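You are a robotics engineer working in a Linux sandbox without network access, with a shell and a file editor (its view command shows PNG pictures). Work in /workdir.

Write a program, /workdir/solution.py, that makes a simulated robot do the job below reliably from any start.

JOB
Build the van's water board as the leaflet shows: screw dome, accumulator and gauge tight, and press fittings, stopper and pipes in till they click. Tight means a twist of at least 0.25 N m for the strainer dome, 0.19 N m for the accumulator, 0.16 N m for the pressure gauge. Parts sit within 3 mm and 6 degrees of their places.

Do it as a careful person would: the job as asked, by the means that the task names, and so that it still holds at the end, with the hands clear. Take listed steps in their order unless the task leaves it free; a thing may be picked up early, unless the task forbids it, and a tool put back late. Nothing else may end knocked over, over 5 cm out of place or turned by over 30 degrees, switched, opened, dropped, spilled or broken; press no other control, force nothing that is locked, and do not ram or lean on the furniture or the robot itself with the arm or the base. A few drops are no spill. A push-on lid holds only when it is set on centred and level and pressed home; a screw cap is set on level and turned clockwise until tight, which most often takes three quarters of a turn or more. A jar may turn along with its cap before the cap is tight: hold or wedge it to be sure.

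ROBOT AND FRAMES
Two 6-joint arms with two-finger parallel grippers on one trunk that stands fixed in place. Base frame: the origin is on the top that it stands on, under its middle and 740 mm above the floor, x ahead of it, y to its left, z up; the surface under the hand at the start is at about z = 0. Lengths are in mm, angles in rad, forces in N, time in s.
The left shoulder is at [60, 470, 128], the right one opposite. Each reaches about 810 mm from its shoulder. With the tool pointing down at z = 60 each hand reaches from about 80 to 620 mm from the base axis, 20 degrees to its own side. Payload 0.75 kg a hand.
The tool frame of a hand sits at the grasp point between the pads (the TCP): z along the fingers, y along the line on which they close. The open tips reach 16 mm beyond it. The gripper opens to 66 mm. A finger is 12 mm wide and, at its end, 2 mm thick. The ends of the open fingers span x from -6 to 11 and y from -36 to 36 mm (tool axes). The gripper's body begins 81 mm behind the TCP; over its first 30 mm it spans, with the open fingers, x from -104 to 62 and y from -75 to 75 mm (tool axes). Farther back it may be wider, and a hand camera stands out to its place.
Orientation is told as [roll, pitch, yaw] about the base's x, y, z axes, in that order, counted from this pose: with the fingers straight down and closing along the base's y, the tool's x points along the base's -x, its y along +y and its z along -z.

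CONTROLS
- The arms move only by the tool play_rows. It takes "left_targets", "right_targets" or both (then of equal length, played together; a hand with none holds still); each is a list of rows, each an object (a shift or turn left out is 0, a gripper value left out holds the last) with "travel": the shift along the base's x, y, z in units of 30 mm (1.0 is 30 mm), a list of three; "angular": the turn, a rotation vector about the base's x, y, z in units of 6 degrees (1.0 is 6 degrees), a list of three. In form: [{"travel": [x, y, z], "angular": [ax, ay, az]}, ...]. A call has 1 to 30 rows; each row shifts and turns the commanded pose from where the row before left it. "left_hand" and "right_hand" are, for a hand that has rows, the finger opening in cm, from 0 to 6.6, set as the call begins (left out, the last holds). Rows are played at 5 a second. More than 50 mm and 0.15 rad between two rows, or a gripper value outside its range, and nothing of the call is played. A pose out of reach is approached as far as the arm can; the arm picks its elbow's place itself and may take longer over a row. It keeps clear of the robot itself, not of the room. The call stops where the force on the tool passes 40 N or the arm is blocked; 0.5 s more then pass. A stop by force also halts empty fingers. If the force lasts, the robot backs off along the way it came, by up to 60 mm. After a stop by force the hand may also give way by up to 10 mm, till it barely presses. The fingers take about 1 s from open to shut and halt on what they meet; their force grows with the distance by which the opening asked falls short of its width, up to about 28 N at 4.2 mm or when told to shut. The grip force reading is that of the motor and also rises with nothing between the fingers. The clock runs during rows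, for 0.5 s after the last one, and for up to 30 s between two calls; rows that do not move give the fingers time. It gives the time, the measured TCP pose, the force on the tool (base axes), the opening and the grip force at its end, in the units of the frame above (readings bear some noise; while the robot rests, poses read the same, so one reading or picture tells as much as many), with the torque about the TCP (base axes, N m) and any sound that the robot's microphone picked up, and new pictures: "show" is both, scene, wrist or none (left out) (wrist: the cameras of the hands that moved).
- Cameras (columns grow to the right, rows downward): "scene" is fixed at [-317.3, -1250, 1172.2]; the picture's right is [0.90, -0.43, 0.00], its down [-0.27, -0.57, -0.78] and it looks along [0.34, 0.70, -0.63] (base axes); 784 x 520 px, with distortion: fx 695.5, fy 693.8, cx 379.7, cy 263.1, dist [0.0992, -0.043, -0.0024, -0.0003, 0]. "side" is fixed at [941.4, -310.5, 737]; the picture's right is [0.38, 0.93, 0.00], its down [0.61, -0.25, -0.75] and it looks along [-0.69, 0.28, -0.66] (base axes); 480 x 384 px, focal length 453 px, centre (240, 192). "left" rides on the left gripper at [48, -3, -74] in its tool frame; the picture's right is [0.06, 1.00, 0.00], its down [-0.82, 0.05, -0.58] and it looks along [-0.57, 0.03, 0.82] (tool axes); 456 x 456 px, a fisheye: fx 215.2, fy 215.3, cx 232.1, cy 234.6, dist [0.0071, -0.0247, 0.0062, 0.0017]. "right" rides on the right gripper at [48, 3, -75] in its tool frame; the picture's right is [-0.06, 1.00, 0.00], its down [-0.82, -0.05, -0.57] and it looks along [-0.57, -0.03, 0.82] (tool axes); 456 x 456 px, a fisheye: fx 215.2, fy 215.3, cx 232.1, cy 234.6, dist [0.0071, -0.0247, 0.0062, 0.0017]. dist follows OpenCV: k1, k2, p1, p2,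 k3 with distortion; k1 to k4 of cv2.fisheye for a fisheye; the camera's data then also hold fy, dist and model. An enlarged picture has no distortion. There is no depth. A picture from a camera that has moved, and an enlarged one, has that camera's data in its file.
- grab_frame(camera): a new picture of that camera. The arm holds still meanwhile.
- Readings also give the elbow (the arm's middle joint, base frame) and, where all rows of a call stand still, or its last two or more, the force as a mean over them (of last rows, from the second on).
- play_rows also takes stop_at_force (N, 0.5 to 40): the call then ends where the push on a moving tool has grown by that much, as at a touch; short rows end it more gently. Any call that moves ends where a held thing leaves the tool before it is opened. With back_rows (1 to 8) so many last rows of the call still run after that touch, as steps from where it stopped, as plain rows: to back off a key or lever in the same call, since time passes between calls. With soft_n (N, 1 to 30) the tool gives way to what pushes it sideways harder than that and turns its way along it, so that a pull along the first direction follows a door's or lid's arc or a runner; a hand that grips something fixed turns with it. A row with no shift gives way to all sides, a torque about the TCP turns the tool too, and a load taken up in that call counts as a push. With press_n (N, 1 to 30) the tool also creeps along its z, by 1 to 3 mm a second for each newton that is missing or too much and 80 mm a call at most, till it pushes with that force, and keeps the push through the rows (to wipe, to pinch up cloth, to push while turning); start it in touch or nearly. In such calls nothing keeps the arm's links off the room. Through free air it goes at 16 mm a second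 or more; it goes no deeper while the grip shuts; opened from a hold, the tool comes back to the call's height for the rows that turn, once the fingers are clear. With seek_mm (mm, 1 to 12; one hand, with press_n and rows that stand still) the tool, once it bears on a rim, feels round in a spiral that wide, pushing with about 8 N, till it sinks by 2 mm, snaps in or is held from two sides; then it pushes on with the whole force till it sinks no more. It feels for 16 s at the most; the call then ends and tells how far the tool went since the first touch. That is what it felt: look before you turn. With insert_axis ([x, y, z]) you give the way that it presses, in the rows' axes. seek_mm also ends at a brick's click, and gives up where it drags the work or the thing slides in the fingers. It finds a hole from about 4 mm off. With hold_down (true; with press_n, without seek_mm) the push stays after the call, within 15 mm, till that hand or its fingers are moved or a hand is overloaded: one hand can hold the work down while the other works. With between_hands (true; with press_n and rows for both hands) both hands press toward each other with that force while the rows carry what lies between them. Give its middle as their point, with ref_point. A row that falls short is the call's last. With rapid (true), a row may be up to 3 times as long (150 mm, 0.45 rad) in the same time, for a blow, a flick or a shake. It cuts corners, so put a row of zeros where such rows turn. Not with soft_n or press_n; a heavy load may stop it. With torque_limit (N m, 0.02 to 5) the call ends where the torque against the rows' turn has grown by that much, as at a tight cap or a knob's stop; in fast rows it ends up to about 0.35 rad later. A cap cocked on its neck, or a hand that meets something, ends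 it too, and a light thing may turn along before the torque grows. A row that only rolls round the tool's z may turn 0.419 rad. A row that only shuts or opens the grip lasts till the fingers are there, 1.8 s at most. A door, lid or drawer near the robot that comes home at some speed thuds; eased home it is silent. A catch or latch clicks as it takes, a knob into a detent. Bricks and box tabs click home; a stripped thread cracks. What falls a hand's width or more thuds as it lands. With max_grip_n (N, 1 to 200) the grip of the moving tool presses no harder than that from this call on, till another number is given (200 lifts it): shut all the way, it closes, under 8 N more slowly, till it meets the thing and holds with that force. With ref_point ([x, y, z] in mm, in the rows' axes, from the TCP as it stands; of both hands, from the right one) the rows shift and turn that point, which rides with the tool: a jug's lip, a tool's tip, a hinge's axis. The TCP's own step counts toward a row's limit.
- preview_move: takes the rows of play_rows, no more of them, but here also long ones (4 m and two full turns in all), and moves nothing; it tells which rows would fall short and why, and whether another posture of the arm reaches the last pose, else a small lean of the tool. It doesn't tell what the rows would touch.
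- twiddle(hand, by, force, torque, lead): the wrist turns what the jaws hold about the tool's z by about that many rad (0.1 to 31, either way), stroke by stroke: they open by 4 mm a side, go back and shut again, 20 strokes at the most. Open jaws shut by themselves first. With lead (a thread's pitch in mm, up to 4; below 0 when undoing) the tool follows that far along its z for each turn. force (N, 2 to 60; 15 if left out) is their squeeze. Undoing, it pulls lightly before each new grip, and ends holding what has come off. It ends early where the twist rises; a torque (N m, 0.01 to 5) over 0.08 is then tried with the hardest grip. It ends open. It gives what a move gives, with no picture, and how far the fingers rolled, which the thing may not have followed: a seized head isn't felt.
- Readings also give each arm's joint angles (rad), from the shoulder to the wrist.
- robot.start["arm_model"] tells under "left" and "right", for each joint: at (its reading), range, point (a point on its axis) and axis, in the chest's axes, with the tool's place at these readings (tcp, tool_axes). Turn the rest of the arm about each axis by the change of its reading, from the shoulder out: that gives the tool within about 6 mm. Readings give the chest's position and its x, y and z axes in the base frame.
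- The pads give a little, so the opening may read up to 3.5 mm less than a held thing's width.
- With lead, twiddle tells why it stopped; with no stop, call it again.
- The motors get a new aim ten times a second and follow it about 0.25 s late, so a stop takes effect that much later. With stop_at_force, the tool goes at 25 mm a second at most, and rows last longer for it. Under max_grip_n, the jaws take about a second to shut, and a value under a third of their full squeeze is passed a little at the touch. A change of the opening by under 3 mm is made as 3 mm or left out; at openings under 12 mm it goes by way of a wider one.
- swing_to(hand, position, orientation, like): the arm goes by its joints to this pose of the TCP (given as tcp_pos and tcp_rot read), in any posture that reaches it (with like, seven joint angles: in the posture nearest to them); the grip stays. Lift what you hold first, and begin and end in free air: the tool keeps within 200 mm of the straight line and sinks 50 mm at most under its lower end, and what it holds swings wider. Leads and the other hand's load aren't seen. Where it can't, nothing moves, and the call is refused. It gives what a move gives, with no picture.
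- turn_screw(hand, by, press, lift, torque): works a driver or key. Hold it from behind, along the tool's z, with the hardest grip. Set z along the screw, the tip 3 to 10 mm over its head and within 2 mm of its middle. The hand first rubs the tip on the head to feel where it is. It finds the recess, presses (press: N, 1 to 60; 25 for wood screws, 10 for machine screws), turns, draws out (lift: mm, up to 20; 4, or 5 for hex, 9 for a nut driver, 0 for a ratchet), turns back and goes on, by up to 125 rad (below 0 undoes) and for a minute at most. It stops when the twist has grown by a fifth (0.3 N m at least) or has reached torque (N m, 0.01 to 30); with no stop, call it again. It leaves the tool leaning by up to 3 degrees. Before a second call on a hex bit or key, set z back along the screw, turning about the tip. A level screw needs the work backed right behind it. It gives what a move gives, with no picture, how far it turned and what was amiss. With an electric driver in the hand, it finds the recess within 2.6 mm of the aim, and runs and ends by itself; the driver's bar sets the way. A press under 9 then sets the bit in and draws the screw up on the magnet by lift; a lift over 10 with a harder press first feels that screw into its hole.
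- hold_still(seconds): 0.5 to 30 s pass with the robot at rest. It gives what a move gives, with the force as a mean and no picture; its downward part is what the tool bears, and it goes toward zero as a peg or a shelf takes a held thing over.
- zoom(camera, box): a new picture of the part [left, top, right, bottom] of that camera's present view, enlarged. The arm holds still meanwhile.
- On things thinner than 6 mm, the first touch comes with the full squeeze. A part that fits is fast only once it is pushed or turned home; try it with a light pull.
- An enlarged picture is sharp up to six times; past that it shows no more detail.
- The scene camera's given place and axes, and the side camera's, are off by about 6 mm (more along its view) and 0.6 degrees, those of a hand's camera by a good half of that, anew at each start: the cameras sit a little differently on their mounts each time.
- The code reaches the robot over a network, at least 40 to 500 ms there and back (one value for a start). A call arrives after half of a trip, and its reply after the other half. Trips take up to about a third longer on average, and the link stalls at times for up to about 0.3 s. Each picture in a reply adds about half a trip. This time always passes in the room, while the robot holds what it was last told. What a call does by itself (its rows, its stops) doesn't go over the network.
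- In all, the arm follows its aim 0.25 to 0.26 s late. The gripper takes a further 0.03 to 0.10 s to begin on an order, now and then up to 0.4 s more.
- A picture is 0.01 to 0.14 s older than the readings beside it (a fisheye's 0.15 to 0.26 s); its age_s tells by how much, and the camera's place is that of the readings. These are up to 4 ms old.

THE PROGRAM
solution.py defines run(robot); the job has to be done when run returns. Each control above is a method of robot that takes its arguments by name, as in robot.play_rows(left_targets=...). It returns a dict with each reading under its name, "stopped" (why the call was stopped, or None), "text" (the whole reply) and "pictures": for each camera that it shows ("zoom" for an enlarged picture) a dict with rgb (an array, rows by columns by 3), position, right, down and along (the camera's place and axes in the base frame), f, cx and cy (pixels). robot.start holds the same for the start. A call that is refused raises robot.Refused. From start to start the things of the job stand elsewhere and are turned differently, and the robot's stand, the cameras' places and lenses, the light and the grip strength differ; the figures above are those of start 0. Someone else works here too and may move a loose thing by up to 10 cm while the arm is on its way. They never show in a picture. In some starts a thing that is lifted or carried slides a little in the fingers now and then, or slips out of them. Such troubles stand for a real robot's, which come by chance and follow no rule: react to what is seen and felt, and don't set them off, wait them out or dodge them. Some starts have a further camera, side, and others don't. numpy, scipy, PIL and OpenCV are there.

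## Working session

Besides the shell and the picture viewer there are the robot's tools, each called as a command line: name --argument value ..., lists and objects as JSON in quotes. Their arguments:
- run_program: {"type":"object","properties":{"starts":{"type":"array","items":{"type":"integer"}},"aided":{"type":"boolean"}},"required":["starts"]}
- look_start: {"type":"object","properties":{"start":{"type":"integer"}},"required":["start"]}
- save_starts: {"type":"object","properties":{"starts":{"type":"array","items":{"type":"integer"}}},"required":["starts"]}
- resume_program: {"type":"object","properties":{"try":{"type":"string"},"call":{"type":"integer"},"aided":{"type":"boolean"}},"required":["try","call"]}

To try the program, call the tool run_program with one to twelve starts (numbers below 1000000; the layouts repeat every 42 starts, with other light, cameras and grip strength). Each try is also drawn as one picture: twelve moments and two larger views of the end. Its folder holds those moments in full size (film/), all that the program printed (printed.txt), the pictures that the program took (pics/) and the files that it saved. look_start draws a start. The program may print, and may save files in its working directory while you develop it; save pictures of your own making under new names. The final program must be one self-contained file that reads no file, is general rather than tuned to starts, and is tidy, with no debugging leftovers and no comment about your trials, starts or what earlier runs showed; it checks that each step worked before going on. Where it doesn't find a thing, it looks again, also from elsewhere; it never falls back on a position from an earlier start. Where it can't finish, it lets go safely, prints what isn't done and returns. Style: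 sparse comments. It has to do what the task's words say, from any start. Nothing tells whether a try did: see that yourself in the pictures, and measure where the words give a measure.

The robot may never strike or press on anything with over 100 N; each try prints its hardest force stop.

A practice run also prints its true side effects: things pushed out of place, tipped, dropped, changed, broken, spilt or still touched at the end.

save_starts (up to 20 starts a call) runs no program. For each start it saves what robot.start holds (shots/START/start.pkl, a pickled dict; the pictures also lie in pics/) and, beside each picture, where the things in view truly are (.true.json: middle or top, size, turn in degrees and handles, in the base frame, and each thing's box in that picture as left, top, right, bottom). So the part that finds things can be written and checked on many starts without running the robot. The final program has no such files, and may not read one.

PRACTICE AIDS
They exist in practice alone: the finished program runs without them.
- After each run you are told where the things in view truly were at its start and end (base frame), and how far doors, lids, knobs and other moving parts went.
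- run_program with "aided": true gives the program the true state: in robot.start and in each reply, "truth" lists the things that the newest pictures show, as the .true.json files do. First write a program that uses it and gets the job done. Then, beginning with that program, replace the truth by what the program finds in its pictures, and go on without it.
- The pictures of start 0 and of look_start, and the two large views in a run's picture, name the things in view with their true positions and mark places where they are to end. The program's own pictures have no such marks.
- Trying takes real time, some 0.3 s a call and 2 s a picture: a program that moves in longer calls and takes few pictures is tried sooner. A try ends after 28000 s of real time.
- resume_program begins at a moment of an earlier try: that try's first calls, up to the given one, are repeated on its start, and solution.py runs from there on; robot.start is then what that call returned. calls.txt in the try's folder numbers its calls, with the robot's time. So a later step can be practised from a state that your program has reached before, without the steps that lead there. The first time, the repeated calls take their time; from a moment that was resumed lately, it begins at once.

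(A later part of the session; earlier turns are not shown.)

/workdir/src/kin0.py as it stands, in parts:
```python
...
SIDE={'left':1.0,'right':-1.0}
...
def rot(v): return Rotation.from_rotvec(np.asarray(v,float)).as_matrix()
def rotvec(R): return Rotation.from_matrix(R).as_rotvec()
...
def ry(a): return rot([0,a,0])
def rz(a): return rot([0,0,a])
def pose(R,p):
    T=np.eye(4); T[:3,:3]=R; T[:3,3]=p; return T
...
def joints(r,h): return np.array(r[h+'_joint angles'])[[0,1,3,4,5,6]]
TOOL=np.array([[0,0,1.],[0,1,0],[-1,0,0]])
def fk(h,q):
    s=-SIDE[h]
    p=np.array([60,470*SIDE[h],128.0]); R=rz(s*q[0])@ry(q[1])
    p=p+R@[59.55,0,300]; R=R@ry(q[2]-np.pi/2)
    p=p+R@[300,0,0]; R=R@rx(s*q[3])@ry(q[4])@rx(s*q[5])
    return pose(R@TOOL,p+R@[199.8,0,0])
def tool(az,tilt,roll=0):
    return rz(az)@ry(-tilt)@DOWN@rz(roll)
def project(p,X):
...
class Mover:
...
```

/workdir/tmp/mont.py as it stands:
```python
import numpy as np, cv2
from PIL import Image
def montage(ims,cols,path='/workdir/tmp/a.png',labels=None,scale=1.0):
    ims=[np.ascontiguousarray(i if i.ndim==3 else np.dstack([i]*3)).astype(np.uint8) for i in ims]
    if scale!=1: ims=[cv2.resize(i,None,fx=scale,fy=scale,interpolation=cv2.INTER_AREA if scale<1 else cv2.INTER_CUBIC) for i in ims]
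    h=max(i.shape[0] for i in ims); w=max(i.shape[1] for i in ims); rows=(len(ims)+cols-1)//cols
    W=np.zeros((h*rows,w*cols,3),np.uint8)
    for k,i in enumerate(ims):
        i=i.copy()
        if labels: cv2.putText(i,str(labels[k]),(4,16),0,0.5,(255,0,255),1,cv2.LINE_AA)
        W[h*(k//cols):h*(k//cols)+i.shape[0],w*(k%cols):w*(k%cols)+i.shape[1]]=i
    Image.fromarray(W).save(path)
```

View /workdir/tmp/a.png

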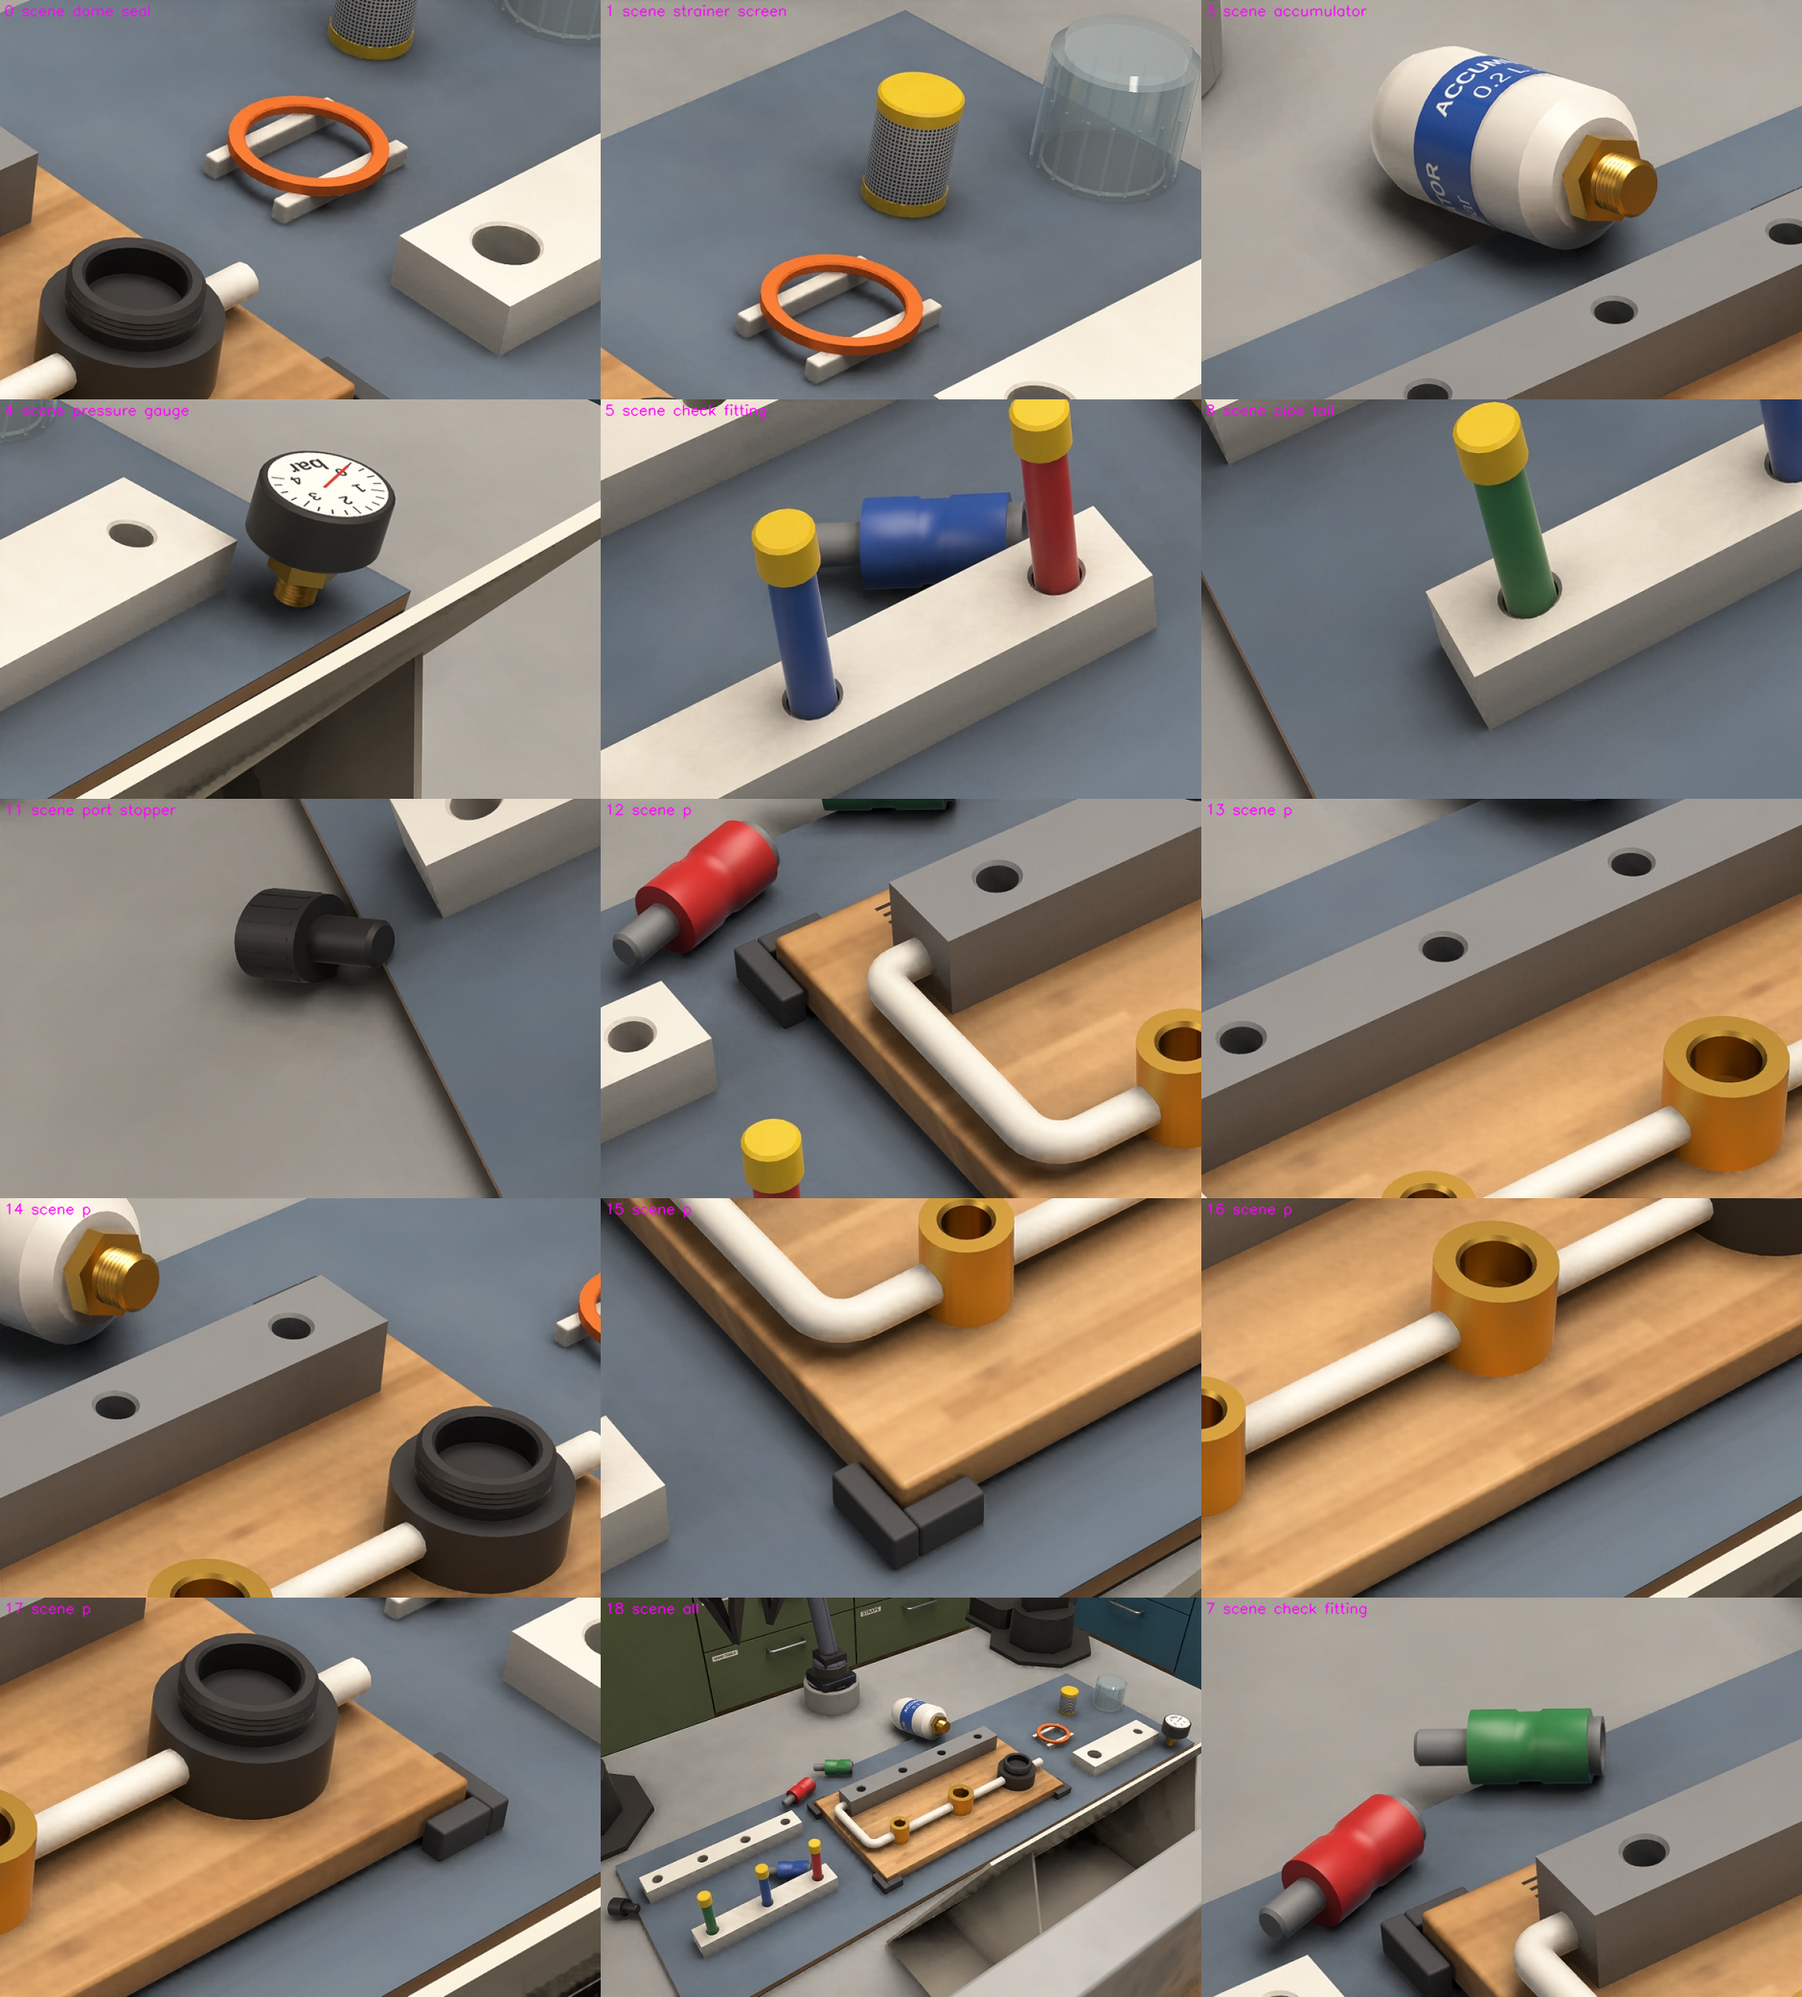

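```bash
cd /workdir; cat > tmp/meas.py <<'EOF'
import sys,pickle; sys.path[:0]=['tmp','src']
from kin0 import *
from scipy.optimize import least_squares
t,L=pickle.load(open('runs/006_start38/log.pkl','rb'))
ids=[0,1,3,4,5,8,11,12,13,14,15,16,17,18,7]
S=1881/1820
def pix(u,v):
    u=(u+.5)*S; v=(v+.5)*S; c=int(u//627); r=int(v//417)
    return L[ids[r*3+c]][2],np.array([(u-c*627)/0.8-.5,(v-r*417)/0.8-.5])
def cam(p,x):
    q=dict(p); R=rot(x[3:6]); q['position']=p['position']+x[:3]
    for k in('right','down','along'): q[k]=R@p[k]
    return q
known=[((793,535),(380,-320,89)),((1501,429),(380,-390,89)),((780,1150),(380,-250,89)),((312,143),(325,230,21)),((414,597),(470,410,9)),((914,10),(190,410,9)),((623,1882),(190,-450,9)),((1077,1691),(190,410,9)),((930,93),(282,309,53)),((328,492),(450,374,55))]
def res(x):
    return np.concatenate([project(cam(pix(*a)[0],x),X)-pix(*a)[1] for a,X in known]+[x[:3]/6])
r=least_squares(res,np.zeros(6),x_scale=[1,1,1,.001,.001,.001]); x=r.x; print(x,r.fun.round(1))
def at(u,v,val,ax=2):
    p,(a,b)=pix(u,v); q=cam(p,x); d=q['along']+q['right']*(a-p['cx'])/p['f']+q['down']*(b-p['cy'])/p['f']
    return (q['position']+d*(val-q['position'][ax])/d[ax]+[0,20,0]).round(1)
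def vert(top,bot,z):
    b=at(*bot,z); return b,at(*top,b[0],0)
print('rackL',vert((516,309),(505,359),9),vert((404,239),(395,289),9),at(125,482,29),at(239,546,29),'holes',at(512,246,29),at(134,539,29))
print('rackP',vert((1489,684),(1505,737),9),at(1440,597,29),at(1104,511,29),at(1163,579,29),at(1067,579,29),at(821,704,29))
print('rackF',vert((430,875),(448,927),9),at(668,991,29),at(719,1048,29),at(638,1045,29),at(646,1899,29),[at(*a,29) for a in[(664,1898),(710,1877),(753,1857),(793,1840)]])
print('block',vert((958,950),(962,1023),21),vert((391,1335),(385,1406),21))
for z in (47,49,51): print(z,[at(*a,z) for a in [(898,892),(958,950),(324,1288),(391,1335),(1007,885),(1457,957),(1647,871),(294,1340)]])
print('plate',[at(*a,21) for a in [(783,950),(916,1508),(473,1798)]])
print('boss',[at(*a,385,0) for a in [(976,1233),(1511,1273),(251,1691),(249,1718)]],[at(*a,380,0) for a in [(976,1233),(1511,1273),(251,1691),(249,1718)]],at(251,1691,62))
print('pipe',[at(*a,385,0) for a in [(940,1300),(1462,1345),(366,1692)]],[at(*a,35) for a in [(700,1205),(845,1345),(893,985),(930,965),(366,1692)]])
print('rails',[at(*a,17) for a in [(207,158),(216,164),(332,99),(276,205),(285,212),(403,143),(412,148)]])
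print('stops',vert((910,1556),(908,1586),9),[at(*a,19) for a in [(841,1488),(865,1477),(910,1556),(927,1541),(918,1520),(978,1486),(994,1500),(931,1537)]])
print('mast',at(841,1712,30),at(841,1712,0))
EOF
python3 tmp/meas.py | sed 's/array//g'
```

```text
[ 5.22487682e+00  1.33851541e-01  3.26612337e+00 -1.34595707e-02
 -1.14694302e-02  3.12184450e-03] [-1.2 -0.2  2.2  0.  -0.9 -0.4 -1.1 -1.  -0.8  1.2 -0.1 -0.3 -2.   2.9
  0.1 -1.3  0.4  1.2  1.8 -0.7  0.9  0.   0.5]
rackL (([432.9, 226.1,   9. ]), ([432.9, 226. ,  29.2])) (([387.9, 225. ,   9. ]), ([387.9, 224.6,  29.6])) [386.8 380.8  29. ] [432.6 380.6  29. ] holes [410.1 250.5  29. ] [410.  355.9  29. ]
rackP (([ 395. , -390.3,    9. ]), ([ 395. , -390.5,   29.1])) [ 364.8 -390.4   29. ] [ 364.9 -210.1   29. ] [ 394.2 -210.    29. ] [ 379.9 -230.1   29. ] [ 380.1 -300.2   29. ]
rackF (([ 279.9, -413.5,    9. ]), ([ 279.9, -413.6,   28.8])) [ 250.1 -197.3   29. ] [ 279.7 -197.    29. ] [ 265.3 -215.    29. ] [ 254.8 -414.3   29. ] [([ 266.2, -395.5,   29. ]), ([ 265.6, -335.1,   29. ]), ([ 264.4, -274.4,   29. ]), ([ 266. , -215.7,   29. ])]
block (([ 303.4, -131.2,   21. ]), ([ 303.4, -131.2,   48.9])) (([304.9, 140.9,  21. ]), ([304.9, 140. ,  49.9]))
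47 [([ 269.8, -130.6,   47. ]), ([ 301.5, -130.1,   47. ]), ([269.5, 143.2,  47. ]), ([302.1, 143. ,  47. ]), ([ 285.7, -103.2,   47. ]), ([286. , -30.4,  47. ]), ([285.7,  42.6,  47. ]), ([285.9, 115.8,  47. ])]
49 [([ 271.9, -131.8,   49. ]), ([ 303.5, -131.3,   49. ]), ([271.6, 141.2,  49. ]), ([304. , 140.9,  49. ]), ([ 287.7, -104.4,   49. ]), ([288. , -31.9,  49. ]), ([287.7,  40.9,  49. ]), ([288. , 113.8,  49. ])]
51 [([ 274. , -132.9,   51. ]), ([ 305.4, -132.4,   51. ]), ([273.7, 139.1,  51. ]), ([306. , 138.9,  51. ]), ([ 289.7, -105.6,   51. ]), ([290. , -33.4,  51. ]), ([289.8,  39.2,  51. ]), ([290. , 111.9,  51. ])]
plate [([ 245.6, -157.3,   21. ]), ([ 427.3, -156.7,   21. ]), ([425.1, 165.8,  21. ])]
boss [([ 385. , -107.2,   58.3]), ([385. ,  -2.7,  59.1]), ([385. , 104.3,  65.1]), ([385. , 105. ,  54.5])] [([ 380. , -103.5,   52.5]), ([380. ,   1.9,  53.3]), ([380. , 110. ,  59.4]), ([380. , 110.7,  48.7])] [382.3 107.4  62. ]
pipe [([ 385. , -119. ,   40.3]), ([385. , -19.4,  40.7]), ([385. , 156.9,  40.9])] [([ 336. , -233.4,   35. ]), ([ 379.7, -146.3,   35. ]), ([ 291.6, -146.4,   35. ]), ([ 290.5, -133.2,   35. ]), ([380. , 163.1,  35. ])]
rails [([307.3, 219.1,  17. ]), ([311.5, 219. ,  17. ]), ([307.3, 279.6,  17. ]), ([339.9, 218.4,  17. ]), ([344.4, 218. ,  17. ]), ([339.9, 279.6,  17. ]), ([343.7, 279.9,  17. ])]
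stops (([ 438.8, -167.4,    9. ]), ([ 438.8, -166.6,   19.8])) [([ 408.8, -167.6,   19. ]), ([ 409.3, -160.4,   19. ]), ([ 438.2, -166.2,   19. ]), ([ 436.6, -159.8,   19. ]), ([ 429.5, -157.6,   19. ]), ([ 429. , -138.2,   19. ]), ([ 435.4, -137.7,   19. ]), ([ 436.1, -158.2,   19. ])]
mast [24.1  7.2 30. ] [-18.   30.7   0. ]
```

```bash
cd /workdir; cat >> src/kin0.py <<'EOF'
QLO=np.array([-3.05,-1.81,0.27,-3.05,-1.83,-3.05]); QHI=np.array([3.05,1.22,3.1,3.05,2.19,3.05])
UP=np.hypot(59.55,300); BEND=np.arctan2(59.55,300)
def ik(h,T):
    s=-SIDE[h]; w=T[:3,3]-199.8*T[:3,2]-[60,470*SIDE[h],128]
    az=np.arctan2(w[1],w[0]); r=np.hypot(w[0],w[1])
    c=(w@w-UP**2-300**2)/(2*UP*300)
    if abs(c)>1: return None
    e=np.arccos(c); q1=np.arctan2(r,w[2])-np.arctan2(300*np.sin(e),UP+300*c)-BEND; q2=e+BEND
    M=(rz(az)@ry(q1+q2-np.pi/2)).T@T[:3,:3]@TOOL.T
    q=np.array([s*az,q1,q2,s*np.arctan2(M[1,0],-M[2,0]),np.arccos(M[0,0]),s*np.arctan2(M[0,1],M[0,2])])
    return q if np.all(q>QLO) and np.all(q<QHI) else None
def jgo(m,**kw):
    goals={h:kw.pop(h) for h in SIDE if h in kw}
    if not hasattr(m,'q'): m.q={h:ik(h,m.cmd[h]) for h in SIDE}
    still=kw.pop('still',3)
    n=1
    while True:
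        rows={}
        for h,q in goals.items():
            P=[m.cmd[h]]+[fk(h,m.q[h]+(q-m.q[h])*(k+1)/n) for k in range(n)]
            rows[h]=[(B[:3,3]-A[:3,3],rotvec(B[:3,:3]@A[:3,:3].T)) for A,B in zip(P,P[1:])]
        w=max(max(np.linalg.norm(a)/45,np.linalg.norm(b)/0.145) for r in rows.values() for a,b in r)
        if w<=1: break
        n=max(n+1,int(n*w))
    rows={h:[{'travel':list(a/30),'angular':list(np.degrees(b)/6)} for a,b in r]+[{'travel':[0,0,0]}]*still for h,r in rows.items()}
    for k in range(0,n+still,30):
        k2=dict(kw)
        if k+30<n+still: k2.pop('show',None)
        m.last=m.robot.play_rows(**{h+'_targets':r[k:k+30] for h,r in rows.items()},**k2)
        if m.last['stopped'] or 'out of reach' in m.last['text']: print(m.last['stopped'],[l for l in m.last['text'].split('\n') if 'reach' in l])
    for h,q in goals.items(): m.q[h]=q; m.cmd[h]=fk(h,q)
    return m.last
EOF
cat src/kin0.py > solution.py; cat >> solution.py <<'EOF'
def run(robot):
    m=Mover(robot); LOG=[]; t0=time.time()
    truth=robot.start['truth']
    rng=np.random.default_rng(int(robot.start['left_tcp_pos'][1]*10))
    B=np.array([[x,y,z,1] for x in (-104,-20,62) for y in(-75,0,75) for z in(-81,-150)]+[[0,y,16,1] for y in (-36,36)])
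    tall=[t['centre'] for t in truth if t['name']=='accumulator' and t['tilt']<30]
    def free(h,q,inner):
        P=(fk(h,q)@B.T).T
        ok=P[:,2].min()>(110 if h=='right' else 90) and (P[:,0]-0.5*P[:,2]).max()<460 and P[:,0].min()>80
        for c in tall: ok&=not np.any((np.hypot(P[:,0]-c[0],P[:,1]-c[1])<90)&(P[:,2]<170))
        return ok
    def sample(h,inner):
        for it in range(100000):
            p=np.array([rng.uniform(170,480),SIDE[h]*(rng.uniform(-70,180) if inner else rng.uniform(260,460)),rng.uniform(105,200) if rng.random()<.7 else rng.uniform(200,280)])
            az=np.arctan2(p[1]-470*SIDE[h],p[0]-60)+rng.uniform(-1.3,1.3)
            q=ik(h,pose(tool(az,rng.uniform(-.5,.9),rng.uniform(-3.1,3.1) if rng.random()<.5 else rng.uniform(-.5,.5)),p))
            if q is None or q[4]<.35 or abs(q[3])>1.4 or abs(q[5])>2.8 or q[4]>2.1 or q[2]<.4 or q[2]>2.5: continue
            q0=m.q[h]
            if all(free(h,q0+(q-q0)*k/8,inner) for k in range(1,9)): return q
        return m.q[h]
    m.q={h:ik(h,m.cmd[h]) for h in SIDE}
    LOG.append((dict(m.q),robot.start))
    def go(**k):
        r=jgo(m,**k); LOG.append((dict(m.q),r))
    for w in (0,2.4,4.5,6.6):
        go(left=m.q['left'],right=m.q['right'],left_hand=w,right_hand=w,still=7,show='wrist')
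    go(right=sample('right',False))
    for i in range(32):
        if i==16: go(left=sample('left',False))
        go(left=sample('left',i<16),right=sample('right',i>=16),show='wrist',still=4)
    for j in range(3):
        for sg in (1,-1):
            for k in range(6): go(left=m.q['left']+sg*0.003*(j+1),right=m.q['right']+sg*0.003*(j+1),still=1,show='wrist' if k==5 else 'none')
    pickle.dump((truth,LOG),open('log.pkl','wb'))
    print(time.time()-t0)
EOF
df -h /workdir | tail -1
```

```text
/dev/vda        252G  1.8G   80G   3% /
```

run_program --starts '[4,5,8,12,20,39]' --aided true

```text
start 4: the program ran to its end; ended at 217 s after 76 calls; force stops 0; side effects: none; picture: runs/007_start4/film.png
truly, at the start (base frame, mm): dome seal middle [325.0, 230.0, 19.0], turned -90.0 degrees; strainer screen middle [217.0, 201.0, 31.0], turned -56.0 degrees; strainer dome middle [230.0, 335.0, 34.0], turned 104.0 degrees; accumulator middle [410.0, 230.0, 81.0], turned -90.0 degrees; pressure gauge middle [306.0, 353.0, 32.0], turned 135.0 degrees; check fitting middle [398.0, -464.0, 14.0], turned -18.0 degrees; pipe tail middle [380.0, -320.0, 49.0], turned -90.0 degrees; check fitting middle [422.0, -385.0, 21.0], turned -33.0 degrees; pipe tail middle [380.0, -390.0, 49.0], turned -90.0 degrees; check fitting middle [309.0, -307.0, 21.0], turned -28.0 degrees; pipe tail middle [380.0, -250.0, 49.0], turned -90.0 degrees; port stopper middle [291.0, -224.0, 20.0], turned 180.0 degrees; manifold plate middle [340.0, -20.0, 36.0], turned -90.0 degrees; water kit board middle [330.0, -20.0, 15.0], turned -90.0 degrees; water board leaflet middle [607.0, 38.0, 133.0], turned -89.0 degrees
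truly, at the end (base frame, mm): dome seal middle [325.0, 230.0, 19.0], turned -90.0 degrees; strainer screen middle [217.0, 201.0, 31.0], turned -56.0 degrees; strainer dome middle [230.0, 335.0, 34.0], turned 104.0 degrees; accumulator middle [410.0, 230.0, 81.0], turned -90.0 degrees; pressure gauge middle [306.0, 353.0, 32.0], turned 135.0 degrees; check fitting middle [398.0, -464.0, 14.0], turned -18.0 degrees; pipe tail middle [380.0, -320.0, 49.0], turned -90.0 degrees; check fitting middle [422.0, -385.0, 21.0], turned -33.0 degrees; pipe tail middle [380.0, -390.0, 49.0], turned -90.0 degrees; check fitting middle [309.0, -307.0, 21.0], turned -28.0 degrees; pipe tail middle [380.0, -250.0, 49.0], turned -90.0 degrees; port stopper middle [291.0, -224.0, 20.0], turned 180.0 degrees; manifold plate middle [340.0, -20.0, 36.0], turned -90.0 degrees; water kit board middle [330.0, -20.0, 15.0], turned -90.0 degrees; water board leaflet middle [607.0, 38.0, 133.0], turned -89.0 degrees
205.96933817863464

start 5: the program ran to its end; ended at 207 s after 76 calls; force stops 0; side effects: none; picture: runs/007_start5/film.png
truly, at the start (base frame, mm): dome seal middle [325.0, 230.0, 19.0], turned -90.0 degrees; strainer screen middle [492.0, 399.0, 15.0], turned 90.0 degrees; strainer dome middle [202.0, 363.0, 34.0], turned -20.0 degrees; accumulator middle [292.0, 324.0, 36.0], turned -106.0 degrees; pressure gauge middle [452.0, 290.0, 32.0], turned 88.0 degrees; check fitting middle [439.0, -243.0, 21.0], turned 137.0 degrees; pipe tail middle [380.0, -320.0, 49.0], turned -90.0 degrees; check fitting middle [303.0, -364.0, 21.0], turned -11.0 degrees; pipe tail middle [380.0, -390.0, 49.0], turned -90.0 degrees; check fitting middle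 [439.0, -407.0, 21.0], turned -177.0 degrees; pipe tail middle [380.0, -250.0, 49.0], turned -90.0 degrees; port stopper middle [195.0, -277.0, 20.0], turned 46.0 degrees; manifold plate middle [340.0, -20.0, 36.0], turned -90.0 degrees; water kit board middle [330.0, -20.0, 15.0], turned -90.0 degrees; water board leaflet middle [610.0, 5.0, 133.0], turned -90.0 degrees
truly, at the end (base frame, mm): dome seal middle [325.0, 230.0, 19.0], turned -90.0 degrees; strainer screen middle [492.0, 399.0, 15.0], turned 90.0 degrees; strainer dome middle [202.0, 363.0, 34.0], turned -20.0 degrees; accumulator middle [292.0, 324.0, 36.0], turned -106.0 degrees; pressure gauge middle [452.0, 290.0, 32.0], turned 88.0 degrees; check fitting middle [439.0, -243.0, 21.0], turned 137.0 degrees; pipe tail middle [380.0, -320.0, 49.0], turned -90.0 degrees; check fitting middle [303.0, -364.0, 21.0], turned -11.0 degrees; pipe tail middle [380.0, -390.0, 49.0], turned -90.0 degrees; check fitting middle [439.0, -407.0, 21.0], turned -177.0 degrees; pipe tail middle [380.0, -250.0, 49.0], turned -90.0 degrees; port stopper middle [195.0, -277.0, 20.0], turned 46.0 degrees; manifold plate middle [340.0, -20.0, 36.0], turned -90.0 degrees; water kit board middle [330.0, -20.0, 15.0], turned -90.0 degrees; water board leaflet middle [610.0, 5.0, 133.0], turned -90.0 degrees
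196.89386248588562

start 8: the program ran to its end; ended at 199 s after 76 calls; force stops 0; side effects: none; picture: runs/007_start8/film.png
truly, at the start (base frame, mm): dome seal middle [348.0, 229.0, 36.0], turned -87.0 degrees; strainer screen middle [245.0, 195.0, 31.0], turned -170.0 degrees; strainer dome middle [419.0, 407.0, 34.0], turned 152.0 degrees; accumulator middle [597.0, 254.0, 27.0], turned 174.0 degrees; pressure gauge middle [365.0, 230.0, 28.0], turned 1.0 degrees; check fitting middle [138.0, -168.0, 12.0], turned 1.0 degrees; pipe tail middle [380.0, -320.0, 49.0], turned -90.0 degrees; check fitting middle [211.0, -299.0, 21.0], turned 46.0 degrees; pipe tail middle [380.0, -390.0, 49.0], turned -90.0 degrees; check fitting middle [440.0, -339.0, 21.0], turned 1.0 degrees; pipe tail middle [380.0, -250.0, 49.0], turned -90.0 degrees; port stopper middle [171.0, -49.0, 11.0], turned 164.0 degrees; manifold plate middle [340.0, -20.0, 36.0], turned -90.0 degrees; water kit board middle [330.0, -20.0, 15.0], turned -90.0 degrees; water board leaflet middle [591.0, -41.0, 133.0], turned -90.0 degrees
truly, at the end (base frame, mm): dome seal middle [348.0, 229.0, 36.0], turned -87.0 degrees; strainer screen middle [245.0, 195.0, 31.0], turned -170.0 degrees; strainer dome middle [419.0, 407.0, 34.0], turned 152.0 degrees; accumulator middle [597.0, 254.0, 27.0], turned 174.0 degrees; pressure gauge middle [365.0, 230.0, 28.0], turned 1.0 degrees; check fitting middle [138.0, -168.0, 12.0], turned 1.0 degrees; pipe tail middle [380.0, -320.0, 49.0], turned -90.0 degrees; check fitting middle [211.0, -299.0, 21.0], turned 46.0 degrees; pipe tail middle [380.0, -390.0, 49.0], turned -90.0 degrees; check fitting middle [440.0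, -339.0, 21.0], turned 1.0 degrees; pipe tail middle [380.0, -250.0, 49.0], turned -90.0 degrees; port stopper middle [171.0, -49.0, 11.0], turned 164.0 degrees; manifold plate middle [340.0, -20.0, 36.0], turned -90.0 degrees; water kit board middle [330.0, -20.0, 15.0], turned -90.0 degrees; water board leaflet middle [591.0, -41.0, 133.0], turned -90.0 degrees
193.5620412826538

start 12: the program ran to its end; ended at 204 s after 74 calls; force stops 0; side effects: none; picture: runs/007_start12/film.png
truly, at the start (base frame, mm): dome seal middle [325.0, 180.0, 19.0], turned -90.0 degrees; strainer screen middle [163.0, 115.0, 15.0], turned -88.0 degrees; strainer dome middle [176.0, 226.0, 31.0], turned -61.0 degrees; accumulator middle [495.0, 145.0, 29.0], turned -9.0 degrees; pressure gauge middle [211.0, 322.0, 32.0], turned -39.0 degrees; check fitting middle [314.0, -345.0, 21.0], turned -23.0 degrees; pipe tail middle [380.0, -370.0, 49.0], turned -90.0 degrees; check fitting middle [326.0, -440.0, 21.0], turned 59.0 degrees; pipe tail middle [380.0, -440.0, 49.0], turned -90.0 degrees; check fitting middle [356.0, -485.0, 21.0], turned -66.0 degrees; pipe tail middle [380.0, -300.0, 49.0], turned -90.0 degrees; port stopper middle [446.0, -321.0, 20.0], turned -80.0 degrees; manifold plate middle [340.0, -70.0, 36.0], turned -90.0 degrees; water kit board middle [330.0, -70.0, 15.0], turned -90.0 degrees; water board leaflet middle [607.0, -71.0, 133.0], turned -91.0 degrees
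truly, at the end (base frame, mm): dome seal middle [325.0, 180.0, 19.0], turned -90.0 degrees; strainer screen middle [163.0, 115.0, 15.0], turned -88.0 degrees; strainer dome middle [176.0, 226.0, 31.0], turned -61.0 degrees; accumulator middle [495.0, 145.0, 29.0], turned -9.0 degrees; pressure gauge middle [211.0, 322.0, 32.0], turned -39.0 degrees; check fitting middle [314.0, -345.0, 21.0], turned -23.0 degrees; pipe tail middle [380.0, -370.0, 49.0], turned -90.0 degrees; check fitting middle [326.0, -440.0, 21.0], turned 59.0 degrees; pipe tail middle [380.0, -440.0, 49.0], turned -90.0 degrees; check fitting middle [356.0, -485.0, 21.0], turned -66.0 degrees; pipe tail middle [380.0, -300.0, 49.0], turned -90.0 degrees; port stopper middle [446.0, -321.0, 20.0], turned -80.0 degrees; manifold plate middle [340.0, -70.0, 36.0], turned -90.0 degrees; water kit board middle [330.0, -70.0, 15.0], turned -90.0 degrees; water board leaflet middle [607.0, -71.0, 133.0], turned -91.0 degrees
191.35640048980713

start 20: the program ran to its end; ended at 222 s after 77 calls; force stops 0; side effects: none; picture: runs/007_start20/film.png
truly, at the start (base frame, mm): dome seal middle [325.0, 280.0, 19.0], turned -90.0 degrees; strainer screen middle [168.0, 72.0, 15.0], turned -90.0 degrees; strainer dome middle [320.0, 386.0, 34.0], turned -34.0 degrees; accumulator middle [580.0, 320.0, 27.0], turned -166.0 degrees; pressure gauge middle [243.0, 403.0, 32.0], turned 78.0 degrees; check fitting middle [167.0, -285.0, 13.0], turned -66.0 degrees; pipe tail middle [380.0, -270.0, 49.0], turned -90.0 degrees; check fitting middle [205.0, -261.0, 21.0], turned -103.0 degrees; pipe tail middle [380.0, -340.0, 49.0], turned -90.0 degrees; check fitting middle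 [316.0, -165.0, 21.0], turned -75.0 degrees; pipe tail middle [380.0, -200.0, 49.0], turned -90.0 degrees; port stopper middle [442.0, -245.0, 20.0], turned -32.0 degrees; manifold plate middle [340.0, 30.0, 36.0], turned -90.0 degrees; water kit board middle [330.0, 30.0, 15.0], turned -90.0 degrees; water board leaflet middle [605.0, -3.0, 133.0], turned -90.0 degrees
truly, at the end (base frame, mm): dome seal middle [325.0, 280.0, 19.0], turned -90.0 degrees; strainer screen middle [168.0, 72.0, 15.0], turned -90.0 degrees; strainer dome middle [320.0, 386.0, 34.0], turned -34.0 degrees; accumulator middle [580.0, 320.0, 27.0], turned -166.0 degrees; pressure gauge middle [243.0, 403.0, 32.0], turned 78.0 degrees; check fitting middle [167.0, -285.0, 13.0], turned -66.0 degrees; pipe tail middle [380.0, -270.0, 49.0], turned -90.0 degrees; check fitting middle [205.0, -261.0, 21.0], turned -103.0 degrees; pipe tail middle [380.0, -340.0, 49.0], turned -90.0 degrees; check fitting middle [316.0, -165.0, 21.0], turned -75.0 degrees; pipe tail middle [380.0, -200.0, 49.0], turned -90.0 degrees; port stopper middle [442.0, -245.0, 20.0], turned -32.0 degrees; water kit board middle [330.0, 30.0, 15.0], turned -90.0 degrees; manifold plate middle [340.0, 30.0, 36.0], turned -90.0 degrees; water board leaflet middle [605.0, -3.0, 133.0], turned -90.0 degrees
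208.99190545082092

start 39: the program ran to its end; ended at 213 s after 82 calls; force stops 0; side effects: none; picture: runs/007_start39/film.png
truly, at the start (base frame, mm): dome seal middle [325.0, 230.0, 19.0], turned -90.0 degrees; strainer screen middle [260.0, 191.0, 31.0], turned -147.0 degrees; strainer dome middle [343.0, 402.0, 34.0], turned -163.0 degrees; accumulator middle [252.0, 422.0, 34.0], turned 34.0 degrees; pressure gauge middle [497.0, 340.0, 16.0], turned 98.0 degrees; check fitting middle [495.0, -277.0, 13.0], turned -129.0 degrees; pipe tail middle [380.0, -320.0, 49.0], turned -90.0 degrees; check fitting middle [449.0, -496.0, 12.0], turned 139.0 degrees; pipe tail middle [380.0, -390.0, 49.0], turned -90.0 degrees; check fitting middle [359.0, -426.0, 21.0], turned 72.0 degrees; pipe tail middle [380.0, -250.0, 49.0], turned -90.0 degrees; port stopper middle [496.0, -407.0, 18.0], turned 20.0 degrees; manifold plate middle [340.0, -20.0, 36.0], turned -90.0 degrees; water kit board middle [330.0, -20.0, 15.0], turned -90.0 degrees; water board leaflet middle [597.0, -22.0, 133.0], turned -90.0 degrees
truly, at the end (base frame, mm): dome seal middle [325.0, 230.0, 19.0], turned -90.0 degrees; strainer screen middle [260.0, 191.0, 31.0], turned -147.0 degrees; strainer dome middle [343.0, 402.0, 34.0], turned -163.0 degrees; accumulator middle [252.0, 422.0, 34.0], turned 34.0 degrees; pressure gauge middle [497.0, 340.0, 16.0], turned 98.0 degrees; check fitting middle [495.0, -277.0, 13.0], turned -129.0 degrees; pipe tail middle [380.0, -320.0, 49.0], turned -90.0 degrees; check fitting middle [449.0, -496.0, 12.0], turned 139.0 degrees; pipe tail middle [380.0, -390.0, 49.0], turned -90.0 degrees; check fitting middle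 [359.0, -426.0, 21.0], turned 72.0 degrees; pipe tail middle [380.0, -250.0, 49.0], turned -90.0 degrees; port stopper middle [496.0, -407.0, 18.0], turned 20.0 degrees; manifold plate middle [340.0, -20.0, 36.0], turned -90.0 degrees; water kit board middle [330.0, -20.0, 15.0], turned -90.0 degrees; water board leaflet middle [597.0, -22.0, 133.0], turned -90.0 degrees
202.0465440750122
```

```bash
cd /workdir; python3 -c "
import sys,pickle; sys.path[:0]=['tmp','src']
from mont import *
from kin0 import *
t,L=pickle.load(open('runs/007_start5/log.pkl','rb'))
ims=[L[i][1]['pictures']['left']['rgb'] for i in (1,2,3,4)]+[L[i][1]['pictures'][h]['rgb'] for i in (7,10,25,30) for h in SIDE]
montage(ims,4)
np.set_printoptions(linewidth=200,suppress=True)
for h in SIDE:
  for s in (4,5,8,12,20,39):
    t,L=pickle.load(open(f'runs/007_start{s}/log.pkl','rb'))
    E=np.array([L[i][0][h]-joints(L[i][1],h) for i in range(7,38)]); D=np.array([np.sign(L[i][0][h]-L[i-1][0][h]) for i in range(7,38)])
    k=(E*D).sum(0)/np.abs(D).sum(0); R=E-k*D
    print(h,s,(k*1e3).round(1),(R.mean(0)*1e3).round(1),(R.std(0)*1e3).round(1))
for i in range(38,len(L)-12): print(((L[i][0][h]-L[38][0][h])*1e3).round(0)[0],((joints(L[i][1],h)-L[38][0][h])*1e3).round(0))
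print([L[i][1]['left_grip_width'] for i in range(6)],[L[i][1]['left_grasp_force'] for i in range(6)])
"
```

```text
left 4 [  4.8  -0.5  -2.4   7.7 -11.6   7.4] [  7.9  -5.2  12.5 -11.9 -22.4  13.4] [ 9.3 18.6 25.6 18.9 23.  22.5]
left 5 [ 2.7  2.9  3.2  2.8 -3.3  1.5] [  8.1  -2.2   8.6  -6.8 -27.6   5.8] [13.2 16.3 19.2 21.1 21.3 24. ]
left 8 [ 2.2 10.7 14.8  1.2  1.9  3.4] [  7.3   0.1   8.9  -7.4 -27.6   9.3] [11.6 14.  18.1 15.3 23.  14.1]
left 12 [5.2 6.2 7.6 4.3 2.9 2.7] [  6.3  -1.6  17.2  -9.7 -30.6   7.7] [10.7 16.6 18.  20.6 21.2 21.5]
left 20 [5.  6.5 5.5 0.6 2.9 2.2] [  5.7  -5.7   8.1  -6.6 -19.8   4.7] [ 8.5 12.4 13.  13.3 19.  11.7]
left 39 [ 3.   9.1  9.8  0.9  2.7 -0.1] [  4.6  -0.9   7.2 -11.7 -20.1  11.6] [ 9.6 11.5 18.3 18.2 20.  15.6]
right 4 [ 6.6  4.7  1.4  0.2 -5.7  4.5] [  4.5  -8.2   7.8  -7.8 -16.8   5.7] [ 8.3 16.2 20.6 12.6 21.6 11.8]
right 5 [ 0.2  3.9  5.   1.  -0.2 -1.3] [  2.4  -2.5   4.9  -7.  -11.9   5.6] [ 9.1 12.8 13.2 19.9 14.4 17.2]
right 8 [ 3.4  5.6  2.9 -0.6 -9.2  4.9] [  3.8  -1.3   1.3  -5.2 -13.6   4.2] [ 6.1 12.2 16.2 13.  16.1 10.9]
right 12 [-0.   9.3  9.2 -2.5  6.1  1.8] [ 3.7 -3.5 -5.1 -6.1 -6.2  6.1] [ 8.3 12.8 16.5 12.9 14.  13.1]
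right 20 [ 2.3  6.   3.8  4.8 -4.7  3.2] [  5.5  -9.1  16.4  -9.9 -28.3  13.6] [ 7.9 17.4 21.2 12.8 21.4 11.8]
right 39 [4.5 7.5 2.1 4.5 4.6 8.3] [  2.1  -9.8  17.2  -1.9 -30.5  -0.9] [ 8.9 14.1 14.2 15.7 17.4 13.3]
0.0 [-15.   0.  -1.  26.  14. -23.]
3.0 [-15.   4.  -1.  26.  19. -21.]
6.0 [-11.   5.  -1.  26.  23. -19.]
9.0 [-6.  9. -1. 31. 30. -7.]
12.0 [-4.  9.  0. 31. 26. -7.]
15.0 [ 1. 11.  6. 35. 30.  0.]
18.0 [ 1. 12.  9. 38. 30.  0.]
15.0 [ 1. 12. 11. 40. 31.  0.]
12.0 [ 1. 12. 11. 37. 28.  0.]
9.0 [ 1. 12.  9. 35. 28.  0.]
6.0 [ 1. 12.  6. 30. 26.  0.]
3.0 [-2. 12.  6. 28. 19. -3.]
0.0 [ -9.  12.   2.  28.  17. -10.]
6.0 [-8. 12.  2. 26. 24. -7.]
12.0 [ 1. 12.  2. 26. 28.  0.]
18.0 [ 5. 14.  2. 33. 37.  4.]
24.0 [12. 21.  7. 40. 47. 11.]
30.0 [17. 25. 18. 47. 45. 12.]
36.0 [22. 35. 20. 52. 58. 18.]
30.0 [22. 35. 20. 49. 56. 18.]
24.0 [19. 35. 20. 45. 44. 14.]
18.0 [12. 35. 13. 40. 44.  7.]
12.0 [ 6. 30.  6. 35. 37.  2.]
6.0 [ 3. 26. -3. 28. 31.  2.]
0.0 [-8. 16. -5. 24. 19. -7.]
[66.0, 0.0, 24.0, 45.1, 66.0, 66.0] [0.0, 25.6, 0.2, 0.0, 0.1, 0.1]
```

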